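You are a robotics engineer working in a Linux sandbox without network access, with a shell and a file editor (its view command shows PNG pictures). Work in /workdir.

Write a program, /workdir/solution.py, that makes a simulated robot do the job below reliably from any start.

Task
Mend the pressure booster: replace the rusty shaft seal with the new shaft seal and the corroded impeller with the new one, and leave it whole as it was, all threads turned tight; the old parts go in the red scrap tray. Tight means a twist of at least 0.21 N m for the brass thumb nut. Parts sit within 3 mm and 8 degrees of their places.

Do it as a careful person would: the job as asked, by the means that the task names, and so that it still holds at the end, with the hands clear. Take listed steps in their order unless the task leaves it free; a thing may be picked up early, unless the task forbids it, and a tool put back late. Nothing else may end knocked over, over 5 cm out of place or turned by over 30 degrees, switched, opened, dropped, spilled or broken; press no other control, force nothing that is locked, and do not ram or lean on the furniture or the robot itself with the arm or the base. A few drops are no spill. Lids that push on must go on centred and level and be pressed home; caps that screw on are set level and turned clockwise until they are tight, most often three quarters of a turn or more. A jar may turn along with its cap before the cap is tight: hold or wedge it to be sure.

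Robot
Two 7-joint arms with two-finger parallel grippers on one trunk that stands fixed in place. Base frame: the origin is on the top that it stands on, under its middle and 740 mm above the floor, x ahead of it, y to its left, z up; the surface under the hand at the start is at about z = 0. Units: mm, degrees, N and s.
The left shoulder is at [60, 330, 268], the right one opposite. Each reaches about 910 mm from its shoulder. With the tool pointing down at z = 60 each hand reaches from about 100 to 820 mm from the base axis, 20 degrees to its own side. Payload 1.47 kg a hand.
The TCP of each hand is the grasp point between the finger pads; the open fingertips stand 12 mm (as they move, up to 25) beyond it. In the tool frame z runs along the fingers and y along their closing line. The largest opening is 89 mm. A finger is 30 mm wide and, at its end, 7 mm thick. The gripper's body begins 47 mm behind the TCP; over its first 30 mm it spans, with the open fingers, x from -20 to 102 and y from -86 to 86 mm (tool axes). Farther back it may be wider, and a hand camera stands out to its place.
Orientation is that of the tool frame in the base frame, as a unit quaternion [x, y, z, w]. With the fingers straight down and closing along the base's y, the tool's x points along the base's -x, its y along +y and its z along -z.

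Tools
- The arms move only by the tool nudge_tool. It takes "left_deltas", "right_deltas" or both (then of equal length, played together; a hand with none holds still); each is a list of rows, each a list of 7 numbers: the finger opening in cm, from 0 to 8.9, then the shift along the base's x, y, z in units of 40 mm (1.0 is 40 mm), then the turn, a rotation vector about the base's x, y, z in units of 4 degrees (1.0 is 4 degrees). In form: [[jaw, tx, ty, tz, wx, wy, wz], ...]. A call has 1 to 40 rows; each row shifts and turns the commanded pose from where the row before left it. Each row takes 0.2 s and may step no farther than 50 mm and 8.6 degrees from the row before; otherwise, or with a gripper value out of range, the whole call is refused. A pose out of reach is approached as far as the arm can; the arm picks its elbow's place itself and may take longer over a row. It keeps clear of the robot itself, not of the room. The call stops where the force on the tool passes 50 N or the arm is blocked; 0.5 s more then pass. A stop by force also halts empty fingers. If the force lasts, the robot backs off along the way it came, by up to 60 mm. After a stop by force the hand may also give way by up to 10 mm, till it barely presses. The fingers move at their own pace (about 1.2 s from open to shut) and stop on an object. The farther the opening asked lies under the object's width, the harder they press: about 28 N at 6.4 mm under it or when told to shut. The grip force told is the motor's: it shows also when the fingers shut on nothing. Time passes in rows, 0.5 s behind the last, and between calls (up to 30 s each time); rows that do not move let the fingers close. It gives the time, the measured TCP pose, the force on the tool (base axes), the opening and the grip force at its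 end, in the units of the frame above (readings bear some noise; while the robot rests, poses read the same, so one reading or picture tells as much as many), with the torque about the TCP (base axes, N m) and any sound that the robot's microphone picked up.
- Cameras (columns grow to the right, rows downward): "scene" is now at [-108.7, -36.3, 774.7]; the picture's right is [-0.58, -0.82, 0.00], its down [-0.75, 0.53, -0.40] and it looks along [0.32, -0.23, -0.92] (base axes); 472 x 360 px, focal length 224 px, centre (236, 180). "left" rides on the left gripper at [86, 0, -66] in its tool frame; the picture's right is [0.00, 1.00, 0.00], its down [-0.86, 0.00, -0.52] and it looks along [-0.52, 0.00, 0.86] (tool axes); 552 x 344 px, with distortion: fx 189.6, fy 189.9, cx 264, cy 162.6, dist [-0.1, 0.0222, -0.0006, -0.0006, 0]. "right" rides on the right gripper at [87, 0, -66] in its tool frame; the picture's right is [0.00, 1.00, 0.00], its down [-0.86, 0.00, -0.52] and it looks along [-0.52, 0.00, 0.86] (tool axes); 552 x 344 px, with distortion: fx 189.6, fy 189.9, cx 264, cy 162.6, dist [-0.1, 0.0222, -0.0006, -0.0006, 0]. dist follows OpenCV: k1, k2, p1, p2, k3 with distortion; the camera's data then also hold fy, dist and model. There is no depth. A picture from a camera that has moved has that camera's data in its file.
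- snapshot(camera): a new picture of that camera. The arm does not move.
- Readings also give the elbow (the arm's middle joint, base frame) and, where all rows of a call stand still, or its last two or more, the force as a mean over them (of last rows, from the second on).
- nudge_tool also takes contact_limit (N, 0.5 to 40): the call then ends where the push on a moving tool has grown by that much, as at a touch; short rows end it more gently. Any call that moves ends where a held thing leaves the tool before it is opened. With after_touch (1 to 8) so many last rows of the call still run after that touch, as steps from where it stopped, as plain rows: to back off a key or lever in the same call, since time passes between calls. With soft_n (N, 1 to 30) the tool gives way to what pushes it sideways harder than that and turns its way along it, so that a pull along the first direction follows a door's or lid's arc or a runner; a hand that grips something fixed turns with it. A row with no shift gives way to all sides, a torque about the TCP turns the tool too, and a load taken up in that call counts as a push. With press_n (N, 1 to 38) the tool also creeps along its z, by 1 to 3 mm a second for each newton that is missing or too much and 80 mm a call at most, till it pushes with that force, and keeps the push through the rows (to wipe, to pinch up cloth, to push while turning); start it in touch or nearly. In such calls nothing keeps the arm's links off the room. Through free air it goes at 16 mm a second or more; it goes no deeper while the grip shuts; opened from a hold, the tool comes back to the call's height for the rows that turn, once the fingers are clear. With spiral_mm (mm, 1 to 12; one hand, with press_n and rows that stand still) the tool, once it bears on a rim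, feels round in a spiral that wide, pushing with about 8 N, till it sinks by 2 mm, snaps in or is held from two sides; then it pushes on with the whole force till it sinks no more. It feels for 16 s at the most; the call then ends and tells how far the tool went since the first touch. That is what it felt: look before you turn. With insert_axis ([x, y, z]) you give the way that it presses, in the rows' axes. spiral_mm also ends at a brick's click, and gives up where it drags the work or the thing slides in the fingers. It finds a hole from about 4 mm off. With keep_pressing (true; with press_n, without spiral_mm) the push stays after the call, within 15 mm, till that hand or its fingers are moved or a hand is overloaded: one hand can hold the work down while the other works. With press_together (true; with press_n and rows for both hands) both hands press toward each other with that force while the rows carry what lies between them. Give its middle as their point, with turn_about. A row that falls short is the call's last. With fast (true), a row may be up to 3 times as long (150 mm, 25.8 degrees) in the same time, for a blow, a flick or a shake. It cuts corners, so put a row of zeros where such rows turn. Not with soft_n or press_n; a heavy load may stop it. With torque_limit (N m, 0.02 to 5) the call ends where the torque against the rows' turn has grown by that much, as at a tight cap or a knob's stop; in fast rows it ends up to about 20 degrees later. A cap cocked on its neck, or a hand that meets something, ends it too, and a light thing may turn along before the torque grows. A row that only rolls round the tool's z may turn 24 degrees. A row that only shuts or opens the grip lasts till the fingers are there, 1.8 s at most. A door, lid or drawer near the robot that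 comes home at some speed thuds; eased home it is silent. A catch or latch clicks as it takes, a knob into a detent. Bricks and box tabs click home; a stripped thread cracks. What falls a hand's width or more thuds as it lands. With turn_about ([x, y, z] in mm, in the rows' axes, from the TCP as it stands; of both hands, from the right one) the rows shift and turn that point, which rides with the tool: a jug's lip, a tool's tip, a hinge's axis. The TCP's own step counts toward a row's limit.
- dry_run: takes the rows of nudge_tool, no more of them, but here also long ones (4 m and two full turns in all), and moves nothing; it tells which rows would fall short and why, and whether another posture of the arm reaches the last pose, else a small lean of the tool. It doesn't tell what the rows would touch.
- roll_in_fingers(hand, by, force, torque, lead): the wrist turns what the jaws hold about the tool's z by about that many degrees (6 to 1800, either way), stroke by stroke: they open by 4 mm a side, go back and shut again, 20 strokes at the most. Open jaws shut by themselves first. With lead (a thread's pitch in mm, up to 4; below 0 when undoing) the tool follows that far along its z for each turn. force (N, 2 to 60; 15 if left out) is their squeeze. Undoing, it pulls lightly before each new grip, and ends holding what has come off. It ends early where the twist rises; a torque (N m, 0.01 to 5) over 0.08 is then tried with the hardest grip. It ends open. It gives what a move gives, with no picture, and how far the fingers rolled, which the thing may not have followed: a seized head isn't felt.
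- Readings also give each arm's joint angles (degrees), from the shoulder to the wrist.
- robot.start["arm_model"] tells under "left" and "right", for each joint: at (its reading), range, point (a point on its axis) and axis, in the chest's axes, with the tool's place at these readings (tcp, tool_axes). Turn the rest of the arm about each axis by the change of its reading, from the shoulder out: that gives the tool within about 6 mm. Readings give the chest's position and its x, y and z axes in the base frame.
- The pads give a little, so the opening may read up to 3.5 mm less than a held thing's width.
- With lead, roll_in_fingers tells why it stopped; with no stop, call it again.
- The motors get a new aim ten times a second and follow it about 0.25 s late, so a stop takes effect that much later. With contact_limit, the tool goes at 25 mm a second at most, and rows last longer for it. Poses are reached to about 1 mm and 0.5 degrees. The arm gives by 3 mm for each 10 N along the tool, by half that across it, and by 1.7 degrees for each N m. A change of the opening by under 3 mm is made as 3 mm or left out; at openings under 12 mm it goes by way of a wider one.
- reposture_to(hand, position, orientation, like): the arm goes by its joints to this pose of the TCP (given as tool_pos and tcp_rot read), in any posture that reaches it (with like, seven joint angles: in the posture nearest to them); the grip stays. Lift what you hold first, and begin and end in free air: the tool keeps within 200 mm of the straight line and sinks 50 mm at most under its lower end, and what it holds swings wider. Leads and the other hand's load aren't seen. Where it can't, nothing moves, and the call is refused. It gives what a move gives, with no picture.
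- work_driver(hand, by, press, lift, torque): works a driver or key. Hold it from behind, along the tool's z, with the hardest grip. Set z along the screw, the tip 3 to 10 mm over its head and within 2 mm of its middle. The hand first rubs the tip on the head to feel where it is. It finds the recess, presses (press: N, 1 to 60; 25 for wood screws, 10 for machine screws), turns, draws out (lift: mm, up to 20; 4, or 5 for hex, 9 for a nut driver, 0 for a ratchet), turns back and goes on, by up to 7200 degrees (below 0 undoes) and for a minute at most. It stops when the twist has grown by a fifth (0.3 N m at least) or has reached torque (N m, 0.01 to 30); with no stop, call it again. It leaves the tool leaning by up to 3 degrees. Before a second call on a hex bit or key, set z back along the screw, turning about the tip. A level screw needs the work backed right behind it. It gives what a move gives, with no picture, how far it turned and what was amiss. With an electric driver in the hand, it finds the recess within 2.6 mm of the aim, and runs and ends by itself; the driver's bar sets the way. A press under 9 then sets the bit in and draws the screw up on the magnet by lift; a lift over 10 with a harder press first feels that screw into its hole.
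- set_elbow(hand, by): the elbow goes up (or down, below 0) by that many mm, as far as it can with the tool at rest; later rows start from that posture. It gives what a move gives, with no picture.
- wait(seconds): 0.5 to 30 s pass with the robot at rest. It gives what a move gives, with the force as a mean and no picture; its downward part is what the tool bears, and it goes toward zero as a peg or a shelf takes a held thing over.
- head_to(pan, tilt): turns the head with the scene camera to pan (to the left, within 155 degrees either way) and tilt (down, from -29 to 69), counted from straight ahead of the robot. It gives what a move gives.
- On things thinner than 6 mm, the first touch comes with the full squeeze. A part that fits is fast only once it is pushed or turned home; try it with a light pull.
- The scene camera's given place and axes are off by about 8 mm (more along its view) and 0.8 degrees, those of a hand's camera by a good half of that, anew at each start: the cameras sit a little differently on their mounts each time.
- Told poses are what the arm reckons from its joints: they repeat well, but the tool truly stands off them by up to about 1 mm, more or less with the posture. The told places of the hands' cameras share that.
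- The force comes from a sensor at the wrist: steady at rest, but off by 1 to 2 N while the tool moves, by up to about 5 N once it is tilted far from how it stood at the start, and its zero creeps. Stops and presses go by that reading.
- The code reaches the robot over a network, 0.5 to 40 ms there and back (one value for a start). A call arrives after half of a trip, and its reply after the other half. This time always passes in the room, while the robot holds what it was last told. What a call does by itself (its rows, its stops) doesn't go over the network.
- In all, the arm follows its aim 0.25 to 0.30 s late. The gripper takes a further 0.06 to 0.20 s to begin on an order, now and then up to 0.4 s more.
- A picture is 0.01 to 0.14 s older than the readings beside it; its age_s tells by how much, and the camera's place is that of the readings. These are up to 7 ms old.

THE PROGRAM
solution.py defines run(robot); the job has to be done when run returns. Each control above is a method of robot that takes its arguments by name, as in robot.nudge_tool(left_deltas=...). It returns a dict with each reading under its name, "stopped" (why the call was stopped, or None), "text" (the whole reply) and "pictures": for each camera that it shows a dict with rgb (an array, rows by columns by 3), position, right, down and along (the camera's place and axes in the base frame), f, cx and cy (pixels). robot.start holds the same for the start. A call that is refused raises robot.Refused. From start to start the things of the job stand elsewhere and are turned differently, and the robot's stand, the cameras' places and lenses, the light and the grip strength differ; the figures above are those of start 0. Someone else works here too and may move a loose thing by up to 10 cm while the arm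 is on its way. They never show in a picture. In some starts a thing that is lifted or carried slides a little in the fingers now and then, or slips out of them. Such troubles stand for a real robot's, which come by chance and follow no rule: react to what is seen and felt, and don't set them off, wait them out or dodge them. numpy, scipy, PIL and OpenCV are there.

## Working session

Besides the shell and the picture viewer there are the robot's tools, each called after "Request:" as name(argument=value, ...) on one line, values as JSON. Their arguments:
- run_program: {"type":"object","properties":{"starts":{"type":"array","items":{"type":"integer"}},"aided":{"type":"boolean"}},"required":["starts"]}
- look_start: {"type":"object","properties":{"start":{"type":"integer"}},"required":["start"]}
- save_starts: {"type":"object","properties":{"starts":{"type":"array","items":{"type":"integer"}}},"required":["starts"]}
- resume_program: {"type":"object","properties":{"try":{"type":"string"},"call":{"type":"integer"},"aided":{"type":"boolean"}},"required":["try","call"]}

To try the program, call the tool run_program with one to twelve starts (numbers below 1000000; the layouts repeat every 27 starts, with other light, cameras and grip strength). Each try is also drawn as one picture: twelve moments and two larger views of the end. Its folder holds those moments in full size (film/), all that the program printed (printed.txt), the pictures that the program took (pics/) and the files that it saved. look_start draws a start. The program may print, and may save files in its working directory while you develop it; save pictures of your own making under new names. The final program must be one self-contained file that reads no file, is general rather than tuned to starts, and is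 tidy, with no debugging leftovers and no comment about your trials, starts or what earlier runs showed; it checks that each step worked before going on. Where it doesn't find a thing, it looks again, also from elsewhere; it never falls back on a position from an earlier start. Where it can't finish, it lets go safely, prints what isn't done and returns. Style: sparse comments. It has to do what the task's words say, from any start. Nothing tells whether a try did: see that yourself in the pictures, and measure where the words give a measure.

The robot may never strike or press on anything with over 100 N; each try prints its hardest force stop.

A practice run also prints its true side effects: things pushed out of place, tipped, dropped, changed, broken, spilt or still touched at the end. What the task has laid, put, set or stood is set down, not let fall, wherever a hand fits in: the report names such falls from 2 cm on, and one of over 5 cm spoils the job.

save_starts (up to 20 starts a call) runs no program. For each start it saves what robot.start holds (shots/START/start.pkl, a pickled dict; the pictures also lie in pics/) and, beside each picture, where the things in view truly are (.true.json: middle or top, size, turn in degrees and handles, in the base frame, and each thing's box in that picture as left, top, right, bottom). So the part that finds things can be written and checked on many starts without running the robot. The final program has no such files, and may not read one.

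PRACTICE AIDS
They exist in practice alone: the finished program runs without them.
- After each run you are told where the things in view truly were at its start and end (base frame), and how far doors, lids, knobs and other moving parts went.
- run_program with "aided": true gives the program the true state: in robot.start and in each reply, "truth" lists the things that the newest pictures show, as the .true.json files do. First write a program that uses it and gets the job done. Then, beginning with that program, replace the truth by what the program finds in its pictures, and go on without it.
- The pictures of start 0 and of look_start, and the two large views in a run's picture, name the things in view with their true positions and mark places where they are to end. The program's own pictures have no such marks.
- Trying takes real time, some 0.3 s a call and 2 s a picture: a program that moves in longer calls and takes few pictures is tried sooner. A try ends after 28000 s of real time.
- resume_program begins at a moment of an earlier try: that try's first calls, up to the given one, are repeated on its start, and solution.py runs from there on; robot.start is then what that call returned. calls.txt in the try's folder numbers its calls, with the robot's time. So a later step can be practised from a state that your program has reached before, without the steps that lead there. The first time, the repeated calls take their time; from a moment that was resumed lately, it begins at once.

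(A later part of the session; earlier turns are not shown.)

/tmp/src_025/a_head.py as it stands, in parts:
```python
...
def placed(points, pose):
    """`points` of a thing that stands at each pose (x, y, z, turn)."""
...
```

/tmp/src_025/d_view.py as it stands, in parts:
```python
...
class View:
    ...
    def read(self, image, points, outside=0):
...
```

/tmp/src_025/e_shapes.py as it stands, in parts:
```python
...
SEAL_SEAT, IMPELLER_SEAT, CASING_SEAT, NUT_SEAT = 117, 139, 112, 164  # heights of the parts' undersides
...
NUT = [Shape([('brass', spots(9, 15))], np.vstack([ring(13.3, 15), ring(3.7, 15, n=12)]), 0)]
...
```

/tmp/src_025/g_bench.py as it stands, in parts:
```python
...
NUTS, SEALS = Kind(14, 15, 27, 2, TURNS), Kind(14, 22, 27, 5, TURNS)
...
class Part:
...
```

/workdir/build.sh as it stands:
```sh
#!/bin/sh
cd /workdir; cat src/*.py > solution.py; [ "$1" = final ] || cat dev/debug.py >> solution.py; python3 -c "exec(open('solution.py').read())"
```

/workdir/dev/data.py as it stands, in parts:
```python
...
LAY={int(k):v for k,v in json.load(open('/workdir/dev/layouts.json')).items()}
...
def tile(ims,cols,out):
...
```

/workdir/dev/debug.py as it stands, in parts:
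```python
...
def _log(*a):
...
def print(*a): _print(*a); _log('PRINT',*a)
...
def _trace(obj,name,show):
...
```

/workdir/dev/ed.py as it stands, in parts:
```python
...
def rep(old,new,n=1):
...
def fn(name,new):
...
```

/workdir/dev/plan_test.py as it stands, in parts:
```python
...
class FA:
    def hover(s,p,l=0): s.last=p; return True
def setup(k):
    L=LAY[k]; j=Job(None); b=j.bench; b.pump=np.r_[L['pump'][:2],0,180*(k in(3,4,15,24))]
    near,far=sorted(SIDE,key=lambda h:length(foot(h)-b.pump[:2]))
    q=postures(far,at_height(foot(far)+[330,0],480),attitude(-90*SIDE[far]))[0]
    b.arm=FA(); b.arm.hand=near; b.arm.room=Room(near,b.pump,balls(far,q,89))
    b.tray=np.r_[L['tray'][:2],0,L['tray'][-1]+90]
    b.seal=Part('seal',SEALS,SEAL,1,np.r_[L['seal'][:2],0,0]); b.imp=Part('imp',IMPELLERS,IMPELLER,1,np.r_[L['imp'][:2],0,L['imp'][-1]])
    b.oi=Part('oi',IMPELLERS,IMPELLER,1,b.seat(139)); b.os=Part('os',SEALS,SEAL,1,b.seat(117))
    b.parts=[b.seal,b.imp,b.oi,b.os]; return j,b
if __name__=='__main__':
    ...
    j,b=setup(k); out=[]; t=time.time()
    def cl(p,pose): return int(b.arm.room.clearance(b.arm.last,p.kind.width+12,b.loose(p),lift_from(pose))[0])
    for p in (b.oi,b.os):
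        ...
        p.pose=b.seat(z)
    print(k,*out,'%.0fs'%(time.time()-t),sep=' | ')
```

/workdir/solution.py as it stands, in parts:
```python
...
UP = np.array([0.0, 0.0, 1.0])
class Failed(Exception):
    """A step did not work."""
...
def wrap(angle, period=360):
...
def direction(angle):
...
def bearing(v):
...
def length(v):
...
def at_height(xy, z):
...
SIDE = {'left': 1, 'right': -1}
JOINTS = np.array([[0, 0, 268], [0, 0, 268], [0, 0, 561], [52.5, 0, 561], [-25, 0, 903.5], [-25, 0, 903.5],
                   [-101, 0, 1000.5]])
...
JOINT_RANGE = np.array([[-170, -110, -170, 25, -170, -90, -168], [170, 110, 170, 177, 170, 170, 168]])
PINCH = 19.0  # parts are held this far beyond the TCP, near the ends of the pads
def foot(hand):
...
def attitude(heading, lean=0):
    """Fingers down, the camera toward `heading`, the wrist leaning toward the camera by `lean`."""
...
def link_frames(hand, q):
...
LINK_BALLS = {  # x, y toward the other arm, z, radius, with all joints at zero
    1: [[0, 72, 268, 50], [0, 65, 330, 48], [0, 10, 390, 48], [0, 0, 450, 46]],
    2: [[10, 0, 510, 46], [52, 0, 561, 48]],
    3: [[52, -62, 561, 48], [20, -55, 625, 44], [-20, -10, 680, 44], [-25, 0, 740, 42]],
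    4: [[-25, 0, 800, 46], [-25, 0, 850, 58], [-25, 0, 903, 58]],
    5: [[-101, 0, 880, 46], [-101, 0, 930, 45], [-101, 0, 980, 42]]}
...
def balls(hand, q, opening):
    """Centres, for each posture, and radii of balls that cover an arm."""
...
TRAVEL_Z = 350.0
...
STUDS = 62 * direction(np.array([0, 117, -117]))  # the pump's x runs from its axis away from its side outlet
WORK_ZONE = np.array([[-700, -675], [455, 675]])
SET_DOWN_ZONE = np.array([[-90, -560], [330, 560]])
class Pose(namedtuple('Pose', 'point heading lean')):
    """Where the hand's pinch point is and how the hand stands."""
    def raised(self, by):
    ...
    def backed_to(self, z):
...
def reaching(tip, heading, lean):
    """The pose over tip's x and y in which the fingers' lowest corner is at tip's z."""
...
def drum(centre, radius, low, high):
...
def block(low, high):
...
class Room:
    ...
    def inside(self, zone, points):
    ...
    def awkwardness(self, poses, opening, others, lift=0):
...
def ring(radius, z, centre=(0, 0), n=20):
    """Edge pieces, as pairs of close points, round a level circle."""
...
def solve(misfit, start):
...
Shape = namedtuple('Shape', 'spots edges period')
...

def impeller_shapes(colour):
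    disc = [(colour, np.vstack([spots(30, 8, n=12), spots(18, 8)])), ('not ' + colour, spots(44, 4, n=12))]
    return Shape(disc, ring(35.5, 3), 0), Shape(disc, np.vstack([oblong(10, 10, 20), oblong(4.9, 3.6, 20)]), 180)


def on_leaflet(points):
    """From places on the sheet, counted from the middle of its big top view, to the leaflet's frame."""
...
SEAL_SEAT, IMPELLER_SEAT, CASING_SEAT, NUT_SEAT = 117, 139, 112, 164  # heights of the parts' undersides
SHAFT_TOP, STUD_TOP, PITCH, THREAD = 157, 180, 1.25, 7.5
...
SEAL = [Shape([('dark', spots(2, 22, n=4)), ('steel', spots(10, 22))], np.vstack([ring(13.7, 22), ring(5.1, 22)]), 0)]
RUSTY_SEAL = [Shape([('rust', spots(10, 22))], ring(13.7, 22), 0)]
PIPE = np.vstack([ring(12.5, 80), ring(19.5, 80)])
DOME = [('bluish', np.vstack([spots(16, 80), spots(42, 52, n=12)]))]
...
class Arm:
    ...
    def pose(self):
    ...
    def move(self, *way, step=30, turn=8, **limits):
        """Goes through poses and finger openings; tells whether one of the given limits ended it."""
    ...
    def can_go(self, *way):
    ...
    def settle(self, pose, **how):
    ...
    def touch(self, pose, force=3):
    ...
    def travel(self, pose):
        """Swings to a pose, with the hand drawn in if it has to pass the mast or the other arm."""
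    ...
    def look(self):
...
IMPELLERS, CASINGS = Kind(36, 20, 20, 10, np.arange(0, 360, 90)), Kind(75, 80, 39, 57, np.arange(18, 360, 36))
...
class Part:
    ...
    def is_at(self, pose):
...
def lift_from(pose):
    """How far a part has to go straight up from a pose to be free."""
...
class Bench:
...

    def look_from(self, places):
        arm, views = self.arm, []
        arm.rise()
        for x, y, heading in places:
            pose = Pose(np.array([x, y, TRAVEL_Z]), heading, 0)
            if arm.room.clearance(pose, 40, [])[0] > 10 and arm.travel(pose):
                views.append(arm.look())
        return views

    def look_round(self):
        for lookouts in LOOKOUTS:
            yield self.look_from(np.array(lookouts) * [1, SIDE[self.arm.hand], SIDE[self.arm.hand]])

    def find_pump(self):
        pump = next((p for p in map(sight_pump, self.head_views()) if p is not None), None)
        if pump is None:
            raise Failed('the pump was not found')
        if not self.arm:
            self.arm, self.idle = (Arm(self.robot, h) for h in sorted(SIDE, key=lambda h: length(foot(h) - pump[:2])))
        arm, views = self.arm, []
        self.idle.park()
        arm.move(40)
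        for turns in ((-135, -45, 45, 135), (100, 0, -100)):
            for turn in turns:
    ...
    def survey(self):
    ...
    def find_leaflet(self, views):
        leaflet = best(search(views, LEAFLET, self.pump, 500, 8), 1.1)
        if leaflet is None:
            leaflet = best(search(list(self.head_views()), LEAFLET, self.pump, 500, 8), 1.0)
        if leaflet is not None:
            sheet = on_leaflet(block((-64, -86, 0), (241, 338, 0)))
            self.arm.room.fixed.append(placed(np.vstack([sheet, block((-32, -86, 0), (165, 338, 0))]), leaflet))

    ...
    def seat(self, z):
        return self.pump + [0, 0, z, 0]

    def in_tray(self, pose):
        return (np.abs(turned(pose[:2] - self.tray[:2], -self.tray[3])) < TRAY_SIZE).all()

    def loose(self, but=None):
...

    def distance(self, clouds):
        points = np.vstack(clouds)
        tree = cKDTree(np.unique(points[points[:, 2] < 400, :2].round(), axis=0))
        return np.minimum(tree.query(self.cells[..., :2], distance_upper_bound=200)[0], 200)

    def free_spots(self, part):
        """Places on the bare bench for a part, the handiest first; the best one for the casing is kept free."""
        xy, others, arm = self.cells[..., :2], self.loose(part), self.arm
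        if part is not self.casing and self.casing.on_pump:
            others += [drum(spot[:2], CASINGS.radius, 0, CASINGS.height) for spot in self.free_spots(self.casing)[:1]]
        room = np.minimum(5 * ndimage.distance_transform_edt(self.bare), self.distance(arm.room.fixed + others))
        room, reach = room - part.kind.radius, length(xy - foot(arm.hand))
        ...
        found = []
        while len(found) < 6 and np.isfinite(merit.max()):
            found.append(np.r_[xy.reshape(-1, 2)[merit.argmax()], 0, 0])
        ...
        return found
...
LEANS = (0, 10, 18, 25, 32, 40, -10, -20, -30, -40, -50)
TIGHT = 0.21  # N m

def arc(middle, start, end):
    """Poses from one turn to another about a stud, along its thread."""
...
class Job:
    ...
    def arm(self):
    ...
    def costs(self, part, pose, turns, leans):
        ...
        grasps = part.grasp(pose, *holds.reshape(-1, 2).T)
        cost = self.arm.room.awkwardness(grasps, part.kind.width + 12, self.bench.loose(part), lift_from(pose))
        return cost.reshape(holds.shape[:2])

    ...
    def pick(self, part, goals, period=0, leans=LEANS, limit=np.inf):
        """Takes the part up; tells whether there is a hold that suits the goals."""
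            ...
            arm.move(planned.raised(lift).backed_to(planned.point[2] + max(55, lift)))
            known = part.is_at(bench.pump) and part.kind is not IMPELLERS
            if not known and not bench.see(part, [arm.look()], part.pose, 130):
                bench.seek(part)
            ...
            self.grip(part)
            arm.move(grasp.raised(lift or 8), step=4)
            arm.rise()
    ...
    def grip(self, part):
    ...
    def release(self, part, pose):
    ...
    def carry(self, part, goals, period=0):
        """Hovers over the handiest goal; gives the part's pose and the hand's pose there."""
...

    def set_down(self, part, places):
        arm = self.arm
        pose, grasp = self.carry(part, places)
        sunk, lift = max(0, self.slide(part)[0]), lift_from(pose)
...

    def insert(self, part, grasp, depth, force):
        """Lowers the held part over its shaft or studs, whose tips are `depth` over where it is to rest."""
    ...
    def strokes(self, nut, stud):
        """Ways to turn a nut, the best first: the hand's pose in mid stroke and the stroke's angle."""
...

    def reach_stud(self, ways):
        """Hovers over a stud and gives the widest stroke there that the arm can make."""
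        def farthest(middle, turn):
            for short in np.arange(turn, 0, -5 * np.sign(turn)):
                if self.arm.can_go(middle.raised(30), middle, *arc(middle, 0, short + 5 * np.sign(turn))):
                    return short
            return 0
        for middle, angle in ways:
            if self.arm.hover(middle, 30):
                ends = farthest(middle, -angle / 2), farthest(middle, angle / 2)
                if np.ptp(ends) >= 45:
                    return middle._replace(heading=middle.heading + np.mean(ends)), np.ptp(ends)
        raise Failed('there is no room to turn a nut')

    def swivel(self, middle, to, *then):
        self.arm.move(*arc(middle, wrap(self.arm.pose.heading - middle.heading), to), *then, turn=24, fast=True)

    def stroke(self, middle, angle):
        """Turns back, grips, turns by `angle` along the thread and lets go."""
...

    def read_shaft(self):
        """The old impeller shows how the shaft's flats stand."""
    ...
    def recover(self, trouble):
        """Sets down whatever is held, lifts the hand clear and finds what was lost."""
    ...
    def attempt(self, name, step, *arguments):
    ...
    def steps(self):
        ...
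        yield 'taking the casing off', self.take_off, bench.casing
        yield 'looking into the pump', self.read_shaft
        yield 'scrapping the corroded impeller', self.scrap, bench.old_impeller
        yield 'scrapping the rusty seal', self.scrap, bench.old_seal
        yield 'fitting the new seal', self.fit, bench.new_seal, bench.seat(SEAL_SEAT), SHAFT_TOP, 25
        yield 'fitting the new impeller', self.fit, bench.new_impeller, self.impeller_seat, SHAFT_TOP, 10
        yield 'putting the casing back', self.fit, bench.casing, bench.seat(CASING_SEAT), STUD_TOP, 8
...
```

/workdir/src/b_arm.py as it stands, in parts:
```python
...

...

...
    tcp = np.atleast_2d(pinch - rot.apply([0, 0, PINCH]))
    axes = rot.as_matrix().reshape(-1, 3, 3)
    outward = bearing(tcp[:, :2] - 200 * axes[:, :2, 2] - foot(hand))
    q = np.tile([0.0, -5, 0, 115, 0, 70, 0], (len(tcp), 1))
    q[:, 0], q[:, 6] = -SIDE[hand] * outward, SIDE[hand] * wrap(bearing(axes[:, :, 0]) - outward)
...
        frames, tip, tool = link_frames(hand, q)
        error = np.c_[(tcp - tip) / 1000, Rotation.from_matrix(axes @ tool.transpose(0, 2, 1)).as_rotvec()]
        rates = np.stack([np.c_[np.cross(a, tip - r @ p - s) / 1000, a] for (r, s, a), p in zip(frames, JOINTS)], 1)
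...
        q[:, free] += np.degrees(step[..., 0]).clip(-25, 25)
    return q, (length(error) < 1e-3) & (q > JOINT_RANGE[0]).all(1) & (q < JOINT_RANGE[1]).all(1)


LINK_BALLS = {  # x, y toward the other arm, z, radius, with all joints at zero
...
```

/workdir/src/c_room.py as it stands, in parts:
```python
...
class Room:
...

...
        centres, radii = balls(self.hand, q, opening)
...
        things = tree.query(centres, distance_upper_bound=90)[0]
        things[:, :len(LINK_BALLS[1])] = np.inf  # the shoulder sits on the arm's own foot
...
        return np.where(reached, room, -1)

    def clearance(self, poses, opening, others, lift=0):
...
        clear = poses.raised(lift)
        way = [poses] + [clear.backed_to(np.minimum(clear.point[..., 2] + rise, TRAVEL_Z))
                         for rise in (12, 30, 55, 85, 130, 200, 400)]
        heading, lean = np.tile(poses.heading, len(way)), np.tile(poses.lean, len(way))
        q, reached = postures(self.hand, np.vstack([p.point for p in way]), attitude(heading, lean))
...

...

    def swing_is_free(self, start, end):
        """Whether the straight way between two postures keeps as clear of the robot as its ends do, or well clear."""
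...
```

View /workdir/v/a.png

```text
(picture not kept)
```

```bash
cd /workdir && cp -r src /tmp/src_025
python3 - <<'E'
import sys; sys.path.insert(0,'dev')
from ed import *
fn('postures','''
def postures(hand, pinch, rot, start=None):
    """Joint angles that bring the pinch point to each pose, and whether they do.

    The elbow stands upright, or where it drifts on the straight way from the posture `start`."""
    tcp = np.atleast_2d(pinch - rot.apply([0, 0, PINCH]))
    axes = rot.as_matrix().reshape(-1, 3, 3)
    outward = bearing(tcp[:, :2] - 200 * axes[:, :2, 2] - foot(hand))
    q = np.tile([0.0, -5, 0, 115, 0, 70, 0], (len(tcp), 1))
    q[:, 0], q[:, 6] = -SIDE[hand] * outward, SIDE[hand] * wrap(bearing(axes[:, :, 0]) - outward)
    free, shares = [0, 1, 3, 4, 5, 6], np.ones(10)
    if start is not None:
        q[:], free, shares = start, np.arange(7), 1 / np.r_[20:0:-1, 1, 1, 1]
    for share in shares:
        frames, tip, tool = link_frames(hand, q)
        error = np.c_[(tcp - tip) / 1000, Rotation.from_matrix(axes @ tool.transpose(0, 2, 1)).as_rotvec()]
        rates = np.stack([np.c_[np.cross(a, tip - r @ p - s) / 1000, a] for (r, s, a), p in zip(frames, JOINTS)], 1)
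        rates, aim = rates[:, free], error * np.repeat([1, share], 3)
        step = np.linalg.solve(rates @ rates.transpose(0, 2, 1) + 1e-5 * np.eye(len(free)), rates @ aim[..., None])
        q[:, free] += np.degrees(step[..., 0]).clip(-25, 25)
    return q, (length(error) < 1e-3) & (q > JOINT_RANGE[0]).all(1) & (q < JOINT_RANGE[1]).all(1)
''')
fn('clearance','''
    def gaps(self, q, reached, opening, others=()):
        """The least room round the arm in each posture; below zero where it is not reached."""
        centres, radii = balls(self.hand, q, opening)
        tree = cKDTree(np.vstack([*self.fixed, *others]), balanced_tree=False, compact_nodes=False)
        things = tree.query(centres, distance_upper_bound=90)[0]
        things[:, :len(LINK_BALLS[1])] = np.inf  # the shoulder sits on the arm's own foot
        bench = np.where(radii > 17, centres[..., 2], np.inf)  # only the fingers may come near it
        room = (np.min([self.inside(WORK_ZONE, centres), things, bench], 0) - radii).min(1)
        return np.where(reached, room, -1)

    def clearance(self, poses, opening, others, lift=0):
        """The least room on the way down to each of these poses."""
        clear = poses.raised(lift)
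        way = [poses] + [clear.backed_to(np.minimum(clear.point[..., 2] + rise, TRAVEL_Z))
                         for rise in (12, 30, 55, 85, 130, 200, 400)]
        heading, lean = np.tile(poses.heading, len(way)), np.tile(poses.lean, len(way))
        q, reached = postures(self.hand, np.vstack([p.point for p in way]), attitude(heading, lean))
        return self.gaps(q, reached, opening, others).reshape(len(way), -1).min(0)

    def turning_room(self, pose, headings, leans, opening, others=()):
        """The room that is left once the hand has turned on the spot from a pose to each of these attitudes."""
        start = postures(self.hand, pose.point, attitude(pose.heading, pose.lean))[0]
        return self.gaps(*postures(self.hand, pose.point, attitude(headings, leans), start), opening, others)
''')
E
cat > /tmp/s.py <<'E'
import sys; sys.path.insert(0,'dev')
from plan_test import *
np.set_printoptions(precision=0,suppress=True,linewidth=220)
j,b=setup(24)
p=Pose(np.array([179.6,-235.7,171.5]),38.2,0)
q0=postures('right',p.point,attitude(38.2))[0]
print(postures('right',p.point,attitude(np.array([-51.5,-74.1,-96.8,173])),q0))
j,b=setup(0); H=np.arange(-180,180,15)
print(H)
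for xy in ([330,-330],[400,-330],[500,-330],[350,50]):
    xy=np.array(xy,float); o=bearing(xy-foot('right'))
    g=reaching(at_height(xy,0.5),o+H,np.full(len(H),18))
    print(xy,length(xy-foot('right'))); print(b.arm.room.clearance(g,39,[]))
    for l in (-55,-62,-68): print(b.arm.room.turning_room(g.raised(5),o+H,l,39))
E
python3 /tmp/s.py
```

```text
(array([[  12.,  -80.,   20.,  170.,   20.,   90.,   66.],
       [   5.,  -83.,   24.,  169.,   24.,   92.,   83.],
       [  -2.,  -86.,   28.,  169.,   28.,   96.,  100.],
       [  78.,  -86.,  -28.,  169.,  -28.,   96., -100.]]), array([ True,  True,  True,  True]))
[-180 -165 -150 -135 -120 -105  -90  -75  -60  -45  -30  -15    0   15   30   45   60   75   90  105  120  135  150  165]
[ 330. -330.] 270.0
[-1. -1. -1. -1. 22. 46. 46. 46. 46. 46. 46. 34. 27. 34. 46. 46. 46. 46. 46. 46. 22. -1. -1. -1.]
[ -1.  -1.  -1.  -1.  -1.  -1.  -1.  11. -42.  -1.  -1.  -1.  -1.  -1.  -1.  -1.  31.  31.  -1.  -1.  -1.  -1.  -1.  -1.]
[ -1.  -1.  -1.  -1.  -1.  -1.  -1. -18. -35. -29.  -1.  -1.  -1.  -1.  -1.  10.  17.  17.  -1.  -1.  -1.  -1.  -1.  -1.]
[ -1.  -1.  -1.  -1.  -1.  -1.  -1. -33. -41. -35.  -1.  -1.  -1.  -1.  -1.   5.   5.   5.  -1.  -1.  -1.  -1.  -1.  -1.]
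[ 400. -330.] 340.0
[ -1.  -1.  46.  46.  46.  46.  46.  46.  46.  16. -16. -36. -43. -36. -16.  16.  46.  46.  46.  46.  46.  46.  46.  -1.]
[ -1.  -1. -48. -11.  31.  31.  31.  31.  23.   0.  -1.  -1.  -1.  -1.  -1.  31.  31.  31.  31.  31.  31. -11. -48.  -1.]
[ -1.  -1. -64. -24.  17.  17.  17.  17.  -1.  -1.  -1.   2.  -1.   2.  -1.  -1.  -1.  17.  17.  17.  17. -24. -64.  -1.]
[  -1. -102.  -75.  -33.    5.    5.    5.   -1.   -1.   -1.   -1.   -1.   -1.   -1.   -1.   -1.   -1.   -1.    5.    5.    5.  -33.  -75. -102.]
[ 500. -330.] 440.0
[  -1.   46.   46.   46.   46.   46.   39.    5.  -43.  -84. -116.  -92.  -97.  -92. -116.  -84.  -43.    5.   39.   46.   46.   46.   46.   46.]
[  -1. -172. -148. -111.  -61.   -4.   31.   31.   31.   31.   27.   31.   31.   31.   31.   31.   31.   31.   31.   -4.  -61. -111. -148. -172.]
[  -1. -190. -164. -124.  -71.   -9.   17.   17.   17.   -1.   -8.   17.   15.   17.   17.   -1.   17.   17.   17.   -9.  -71. -124. -164. -190.]
[  -1.   -1. -175. -133.  -77.  -12.    5.    5.    5.   -1.  -29.    5.   -1.    5.    5.   -1.    5.    5.    5.  -12.  -77. -133. -175.   -1.]
[350.  50.] 478.0167361086848
[-1. 46. 46. 46. 46. 46. 46. 22.  9. -1. -1. -1. -1. -1. -1. -1. 15. 37. 46. 46. 46. 46. 46. 45.]
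[ -1.  31.  31.  31.  31.  31.  31.  31.  31.  -8. -26. -32. -47. -49.  -6.  31.  31.  31.  19. -12. -28. -28. -12.  19.]
[ -1.  -1.  -1.  17.  17.  16.  16.  17.  17. -35. -32. -53. -55. -44. -13.  17.  17.  17.   4. -29. -46. -46.  -1.  -1.]
[ -1.  -1.  -1.   5.   5.   2.  -1.   5.  -3. -33. -39. -49.  -1. -39. -17.   5.   5.   5.  -6. -41. -59. -59.  -1.  -1.]
```

```bash
cd /workdir && python3 - <<'E'
import sys; sys.path.insert(0,'dev')
from ed import *
# --- shapes per lie
rep('''def impeller_shapes(colour):''','''def arch(radius, x):
    """Edge pieces along the upper half of a rim of a nut or seal that lies on its side, its top toward x."""
    return np.roll(ring(radius, x)[:11], 1, -1) + 13.5 * UP


def impeller_shapes(colour):''')
rep('''RUSTY_SEAL = [Shape([('rust', spots(10, 22))], ring(13.7, 22), 0)]
''','''RUSTY_SEAL = [Shape([('rust', spots(10, 22))], ring(13.7, 22), 0)]
''')
# --- leaflet margin
rep("on_leaflet(block((-64, -86, 0), (241, 338, 0)))","on_leaflet(block((-64, -86, 0), (265, 338, 0)))")
rep('''    def look_from(self, places):
        arm, views = self.arm, []
        arm.rise()
        for x, y, heading in places:
            pose = Pose(np.array([x, y, TRAVEL_Z]), heading, 0)
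            if arm.room.clearance(pose, 40, [])[0] > 10 and arm.travel(pose):
                views.append(arm.look())
        return views
''','''    def look_from(self, places):
        arm, views = self.arm, []
        arm.rise()
        for x, y, heading in places:
            pose = Pose(np.array([x, y, TRAVEL_Z]), heading, 0)
            if arm.room.clearance(pose, 40, [])[0] > 10 and arm.travel(pose):
                views.append(arm.look())
        return views

    def look_closely(self, part, place):
        """Views of a place from up to three sides, from as low as there is room for two."""
        arm, others = self.arm, self.loose(part) + self.inside_studs(place)
        for height in (60, 110, 170, 240):
            point, views, used = place[:3] + height * UP, [], np.zeros(0)
            for heading in bearing(place[:2] - foot(arm.hand)) + np.arange(-130, 140, 20):
                pose = Pose(point, heading, 0)
                if (heading - used > 90).all() and arm.room.clearance(pose, 40, others)[0] > 10 and arm.hover(pose):
                    arm.move(pose)
                    views, used = views + [arm.look()], np.r_[used, heading]
            if len(views) > 1:
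                break
        return views
''')
rep('''    def distance(self, clouds):''','''    def inside_studs(self, place):
        """What stands in the pump's middle, unless the place is one of the pump's own."""
        if min(length((place - own)[:2]) for own in [self.pump, *self.studs]) < 5:
            return []
        sizes = [(5, SHAFT_TOP)]
        for part in self.parts:
            if part.is_at(self.pump):
                top = part.pose[2] + part.kind.height
                sizes += [(12, top), (50, top - 36)] if part.kind is CASINGS else [(part.kind.radius - 4, top - 6)]
        return [drum(self.pump[:2], radius, SEAL_SEAT, top) for radius, top in sizes]

    def distance(self, clouds):''')
rep('''        cost = self.arm.room.awkwardness(grasps, part.kind.width + 12, self.bench.loose(part), lift_from(pose))
        return cost.reshape(holds.shape[:2])''','''        others = self.bench.loose(part) + self.bench.inside_studs(pose)
        return self.arm.room.awkwardness(grasps, part.kind.width + 12, others, lift_from(pose)).reshape(holds.shape[:2])''')
# --- shaft
fn('read_shaft','')
rep("        yield 'looking into the pump', self.read_shaft\n","")
rep("self.impeller_seat, SHAFT_TOP","bench.seat(IMPELLER_SEAT), SHAFT_TOP")
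rep('''        return self.pump + [0, 0, z, 0]''','''        """A pose on the pump's axis; the flats of the shaft stand across the side outlet."""
        return self.pump + [0, 0, z, 90 * (z == IMPELLER_SEAT)]''')
rep('''            known = part.is_at(bench.pump) and part.kind is not IMPELLERS
            if not known and not bench.see''','''            if not part.is_at(bench.pump) and not bench.see''')
rep("arm.move(grasp.raised(lift or 8), step=4)","arm.move(arm.pose.raised(lift or 8), step=4)")
# --- studs
fn('reach_stud','''
    def reach_stud(self, ways):
        """Hovers over a stud and gives the widest stroke there that the arm can make."""
        arm = self.arm

        def farthest(middle, turn):
            turns = np.arange(turn, 0, -5 * np.sign(turn))
            for short in turns[arm.room.turning_room(middle, middle.heading + turns, middle.lean, 36) > 6]:
                if arm.can_go(middle.raised(30), middle, *arc(middle, 0, short + 5 * np.sign(turn))):
                    return short
            return 0
        for middle, angle in ways:
            if arm.hover(middle, 30):
                ends = farthest(middle, -angle / 2), farthest(middle, angle / 2)
                if np.ptp(ends) >= 45:
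                    return middle._replace(heading=middle.heading + np.mean(ends)), np.ptp(ends)
        raise Failed('there is no room to turn a nut')
''')
fn('unscrew','''
    def feel_nut(self, middle, angle):
        """How far off its supposed place a nut is: each grip draws the hand onto its middle."""
        across, off = [], []
        for turn in np.array([1, -1]) * min(45, angle / 2):
            self.swivel(middle, turn, 0, 0)
            across.append(direction(self.arm.pose.heading + 90))
            off.append(across[-1] @ (self.arm.pose.point - middle.point)[:2])
            self.arm.move(36)
        return np.linalg.lstsq(np.vstack([across, 0.3 * np.eye(2)]), off + [0, 0], rcond=None)[0]

    def unscrew(self, nut, stud):
        arm = self.arm
        arm.move(36)
        middle, angle = self.reach_stud(self.strokes(nut, stud))
        arm.settle(middle.raised(30))
        arm.move(middle, step=8)
        off = self.feel_nut(middle, angle)
        self.bench.correct(stud, off)
        middle, done = middle._replace(point=middle.point + at_height(off, 0)), 0
        for needed in 360 * THREAD / PITCH + np.array([90, 450, 1200, 2400]):
            while done < needed:
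                here = middle.raised(min(THREAD, PITCH * (done + angle / 2) / 360))
                self.stroke(here, angle)
                done += angle
            self.swivel(here, 0)
            self.grip(nut)
            if not arm.touch(arm.pose.raised(14), 9):
                nut.hold = here.heading, here.lean
                arm.rise(16)
                return self.set_down(nut, self.bench.free_spots(nut))
            self.release(nut, stud)
        raise Failed('a nut does not come off')
''')
rep('''    def in_tray(self, pose):''','''    def correct(self, stud, off):
        """Shifts a stud to where it was felt, and the pump by this stud's share."""
        stud[:2] += off
        for pose in [part.pose for part in self.parts if part.is_at(self.pump)] + [self.pump]:
            pose[:2] += off / len(STUDS)

    def in_tray(self, pose):''')
# --- tipping
rep('''    def set_down(self, part, places):
        arm = self.arm
        pose, grasp = self.carry(part, places)''','''    def set_down(self, part, places, period=0):
        arm = self.arm
        pose, grasp = self.carry(part, places, period)''')
rep('''TIGHT = 0.21''','''TIPPING = np.array([18, -2, -22, -42, -62])  # the hand's leans while it tips a part over
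TIGHT = 0.21''')
rep('''    def insert(self, part, grasp, depth, force):''','''    def tipping_place(self, part):
        """A free spot, turned the way along which the hand has room to lean right over."""
        arm, others, options = self.arm, self.bench.loose(part), []
        for spot in self.bench.free_spots(part, 15):
            for heading in bearing(spot[:2] - foot(arm.hand)) + np.outer([-1, 1], [45, 65, 85, 105, 125]).ravel():
                grasp = reaching(spot[:3], heading, TIPPING[0])
                room = arm.room.turning_room(grasp.raised(8), heading, TIPPING, 40, others).min()
                if room > 12:
                    options.append((min(room, arm.room.clearance(grasp, 40, others)[0]), spot, grasp))
        for room, spot, grasp in sorted(options, key=lambda option: -min(option[0], 20)):
            over = grasp._replace(lean=TIPPING[-1])
            if room > 12 and arm.hover(grasp) and arm.can_go(grasp.raised(20), over.raised(25), over):
                return spot + [0, 0, 0, grasp.heading]
        raise Failed(f'there is no room to stand the {part.name} up')

    def tip_over(self, part, height):
        """Turns up the part's end that points along its turn; it is gripped by its middle, at this height."""
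        arm, heading = self.arm, part.pose[3]
        grasp = reaching(at_height(part.pose[:2] + 3 * direction(heading), max(0, height - 9)), heading, TIPPING[0])
        arm.settle(grasp.raised(30))
        arm.touch(grasp)
        self.grip(part)
        middle = attitude(heading, TIPPING[0]).inv().apply(at_height(part.pose, height) - arm.pose.point)
        over = Pose(at_height(part.pose, 8) - attitude(heading, TIPPING[-1]).apply(middle), heading, TIPPING[-1])
        arm.move(arm.pose.raised(20), over.raised(25), turn=4)
        arm.touch(over)
        self.release(part, part.pose)
        arm.move(over.raised(45))

    def insert(self, part, grasp, depth, force):''')
rep("def free_spots(self, part):","def free_spots(self, part, most=6):")
rep("while len(found) < 6 and","while len(found) < most and")
E
cat > exp/tip.py <<'E'
_trace(Job,'feel_nut',lambda r,*a:[r])
_trace(Job,'tipping_place',lambda r,*a:[r])
def _truth(robot,arm,name,near):
    T=[t for t in robot.snapshot(camera=arm.hand)['truth'] if name in t['name'] and 'centre' in t and t['centre'][2]<100]
    if T:
        t=min(T,key=lambda t:length(np.array(t['centre'][:2])-near[:2])); _log('TRUTH',{k:v for k,v in t.items() if k!='box'}); return t
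def _run(robot):
    j=Job(robot); b=j.bench; b.survey(); arm=j.arm
    j.attempt('x',j.take_off,b.nuts[0])
    def pictures(part):
        headings = bearing(part.pose[:2] - foot(arm.hand)) + np.array([-120, -40, 40, 120])
        b.look_from(at_height(part.pose[:2] + [30,-30] - 20 * direction(headings), headings))
        b.look_closely(part,part.pose)
    def tipping(part,name,hs):
        place=j.tipping_place(part); j.pick(part,[place]); j.set_down(part,[place]); part.pose=place
        for k,h in enumerate(hs):
            if k<3: arm.hover(reaching(place[:3],place[3],18))
            j.tip_over(part,h); t=_truth(robot,arm,name,place); print(name,'tip',k,round(place[3]),t and (t['tilt'],t['yaw'],np.round(np.array(t['centre'])-place[:3]).tolist()))
            if k<2: arm.move(reaching(place[:3],place[3],18).raised(40)); pictures(part)
        arm.move(reaching(place[:3],place[3],18).raised(40))
    def dropping(part,name,H):
        spots=b.free_spots(part,15); spot=max(spots,key=lambda s:min(length(s[:2]-c[:,:2]).min() for c in arm.room.fixed+b.loose(part) if len(c) and c[:,2].min()<100)+min(0,arm.room.inside(SET_DOWN_ZONE,s[:2])-60))
        j.pick(part,[spot]); pose,g=j.carry(part,[spot]); arm.move(g.raised(H)); arm.held=None
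        d=direction(H*7+spot[0])*0.5
        arm.reply=robot.nudge_tool(**{arm.hand+'_deltas':[[0,*(-d).tolist(),0,0,0,0]]*4+[[0,*d.tolist(),0,0,0,1]]*2+[[part.kind.width/10+.4,*d.tolist(),0,0,0,1]]*5}); arm.opening=40; arm.move(40,40,40,40); arm.rise()
        t=_truth(robot,arm,name,spot); print(name,'drop',H,t and (t['tilt'],t['centre'][2],round(length(np.array(t['centre'][:2])-spot[:2]))))
        if not t: return False
        part.pose=np.r_[t['centre'][:2],0,t['yaw']]
        if t['tilt']>5: pictures(part)
        return t['tilt']<5
    for part,name,hs in ((b.nuts[0],'nut',(10,13,5,13)),(b.new_seal,'new shaft',(11,13,11,13))):
        try: tipping(part,name,hs)
        except Failed as e: print(e); j.recover(e)
    for part,name in ((b.new_impeller,'new imp'),(b.new_seal,'new shaft'),(b.nuts[0],'nut')):
        try:
            for H in (120,320,321):
                if not dropping(part,name,H): break
        except Failed as e: print(e); j.recover(None)
E
./build.sh && cat exp/tip.py >> solution.py && python3 dev/plan_test.py 2>&1 | tail -27
```

```text
Traceback (most recent call last):
  File "/workdir/dev/plan_test.py", line 20, in <module>
    if j.approach(p,b.tray_spots(p),0,LEANS): p.pose,g=j.carry(p,b.tray_spots(p)); out.append(f'{p.name} {p.hold[1]}/{cl(p,p.pose)}')
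       ~~~~~~~~~~^^^^^^^^^^^^^^^^^^^^^^^^^^^
  File "<string>", line 868, in approach
  File "<string>", line 859, in costs
  File "<string>", line 758, in inside_studs
AttributeError: 'Bench' object has no attribute 'studs'
```

```bash
cd /workdir && python3 - <<'E'
s=open('dev/plan_test.py').read()
s=s.replace("    b.parts=[","""    b.studs=[np.r_[x,0] for x in placed(at_height(STUDS,NUT_SEAT),b.pump)]
    lf=np.r_[L['leaf'][:2]-60*direction(L['leaf'][2]+90),0,L['leaf'][2]+90]
    b.arm.room.fixed.append(placed(np.vstack([on_leaflet(block((-64,-212,0),(265,212,0))),block((-32,-212,0),(165,212,0))]),lf))
    b.parts=[""")
s=s.replace("    def hover(s","    def can_go(s,*a): return True\n    def hover(s")
s=s.replace("    print(k,*out","""    nut=Part('nut',NUTS,NUT,1)
    out.append(' '.join('%d/%d'%(m.lean,a) for m,a in [j.reach_stud(j.strokes(nut,x)) for x in b.studs]))
    print(k,*out""")
open('dev/plan_test.py','w').write(s)
E
python3 dev/plan_test.py 2>&1 | tail -27
```

```text
0 | oi 10/24 | os 0/14 | seal 10/4 | imp 0/78 | 0/270 0/270 0/270 | 4s
1 | oi 18/24 | os 18/6 | seal 0/39 | imp 0/38 | 0/270 0/270 0/270 | 4s
2 | oi 0/23 | os 10/22 | seal 10/26 | imp 0/26 | 0/270 10/110 0/270 | 4s
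3 | oi 10/15 | os 10/5 | seal 10/23 | imp 10/35 | 0/270 0/270 10/150 | 4s
Traceback (most recent call last):
  File "/workdir/dev/plan_test.py", line 21, in <module>
    j,b=setup(k); out=[]; t=time.time()
        ~~~~~^^^
  File "/workdir/dev/plan_test.py", line 16, in setup
    lf=np.r_[L['leaf'][:2]-60*direction(L['leaf'][2]+90),0,L['leaf'][2]+90]
             ~~~~~~~~~^^^^
TypeError: 'NoneType' object is not subscriptable
```

```bash
cd /workdir && python3 - <<'E'
import sys; sys.path.insert(0,'dev')
from data import *
print([(k,np.round(np.array(v['leaf'][:2])-v['pump'][:2]).tolist(),v['leaf'][2]) if v['leaf'] else (k,None) for k,v in LAY.items()])
E
grep -h -m1 leaflet runs/025_start58/log.txt
```

```text
[(24, [-323.0, -253.0], 76.0), (10, [267.0, 263.0], -79.0), (8, [295.0, 257.0], -95.0), (21, [287.0, 259.0], -75.0), (16, [288.0, 234.0], -93.0), (25, [245.0, 272.0], -85.0), (26, [321.0, 247.0], -88.0), (14, [273.0, 277.0], -86.0), (15, [-304.0, -245.0], 86.0), (7, [279.0, 254.0], -92.0), (23, [322.0, 255.0], -91.0), (6, [180.0, 358.0], -95.0), (17, [303.0, 236.0], -84.0), (12, [329.0, 242.0], -83.0), (3, [-284.0, -301.0], 84.0), (9, [284.0, 268.0], -74.0), (19, [206.0, 314.0], -83.0), (5, [317.0, 234.0], -89.0), (1, [295.0, 281.0], -93.0), (22, [329.0, 240.0], -95.0), (0, [290.0, 267.0], -81.0), (11, [324.0, 246.0], -83.0), (2, [307.0, 241.0], -91.0), (20, [297.0, 290.0], -97.0), (13, [258.0, 259.0], -89.0), (18, [212.0, 349.0], -88.0), (4, None)]
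        # booster leaflet [-186, -122, 133] 86 0
```

```bash
cd /workdir && python3 - <<'E'
import json
L=json.load(open('dev/layouts.json')); L['4']['leaf']=[-186,-122,86]; json.dump(L,open('dev/layouts.json','w'))
E
(python3 dev/plan_test.py $(seq 4 15) > /tmp/p1 2>&1 &  python3 dev/plan_test.py $(seq 16 26) > /tmp/p2 2>&1; wait); cat /tmp/p1 /tmp/p2
```

```text
4 | oi 0/29 | os 10/20 | seal 10/21 | imp 0/20 | 0/270 0/270 0/270 | 4s
5 | oi 0/21 | os 0/19 | seal via 32/11 | imp 10/26 | 0/270 10/110 0/270 | 5s
6 | oi 10/23 | os 18/14 | seal 10/17 | imp via 18/17 | 0/270 0/270 0/270 | 4s
7 | oi 0/21 | os -10/22 | seal 10/13 | imp 10/3 | 0/270 0/270 18/110 | 4s
8 | oi 0/23 | os 10/22 | seal 0/18 | imp via 18/25 | 0/270 0/270 0/270 | 4s
9 | oi 0/21 | os 0/20 | seal 10/4 | imp via 18/25 | 0/270 10/110 0/270 | 4s
10 | oi 10/17 | os 18/13 | seal via 32/12 | imp 10/45 | 0/270 0/270 0/270 | 4s
11 | oi 10/22 | os 25/17 | seal 10/26 | imp 10/15 | 0/270 0/270 18/110 | 4s
12 | oi 10/24 | os 10/18 | seal 10/25 | imp 10/17 | 0/270 0/270 18/110 | 3s
13 | oi 10/23 | os -20/13 | seal 0/23 | imp 0/55 | 0/270 0/270 0/270 | 4s
14 | oi 10/23 | os 18/13 | seal 0/34 | imp 10/21 | 0/270 0/270 0/270 | 4s
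15 | oi 0/23 | os 10/16 | seal 10/13 | imp via 25/14 | 0/270 0/270 0/270 | 4s
16 | oi 0/24 | os 10/18 | seal via -40/2 | imp 0/47 | 0/270 0/270 18/110 | 5s
17 | oi 0/25 | os 0/20 | seal via 32/24 | imp 10/13 | 0/270 10/110 0/270 | 5s
18 | oi 0/23 | os 0/19 | seal via 25/19 | imp 0/30 | 0/270 10/110 0/270 | 5s
19 | oi 10/18 | os 18/9 | seal 0/38 | imp via 32/18 | 0/270 10/110 0/270 | 4s
20 | oi 0/17 | os 18/20 | seal via 25/20 | imp 0/58 | 0/270 0/270 0/270 | 4s
21 | oi 0/28 | os 18/22 | seal 0/35 | imp 0/73 | 0/270 0/270 0/270 | 3s
22 | oi 0/19 | os 18/19 | seal 10/4 | imp 0/21 | 0/270 0/270 18/110 | 4s
23 | oi 0/23 | os 0/19 | seal via 18/8 | imp via 18/16 | 0/270 10/110 0/270 | 4s
24 | oi 0/23 | os 0/15 | seal 10/6 | imp 10/41 | 0/255 0/185 0/270 | 4s
25 | oi 10/15 | os 18/7 | seal 10/5 | imp 10/10 | 0/270 0/270 0/270 | 3s
26 | oi 0/23 | os 0/19 | seal 10/16 | imp 0/36 | 0/270 0/270 0/270 | 4s
```

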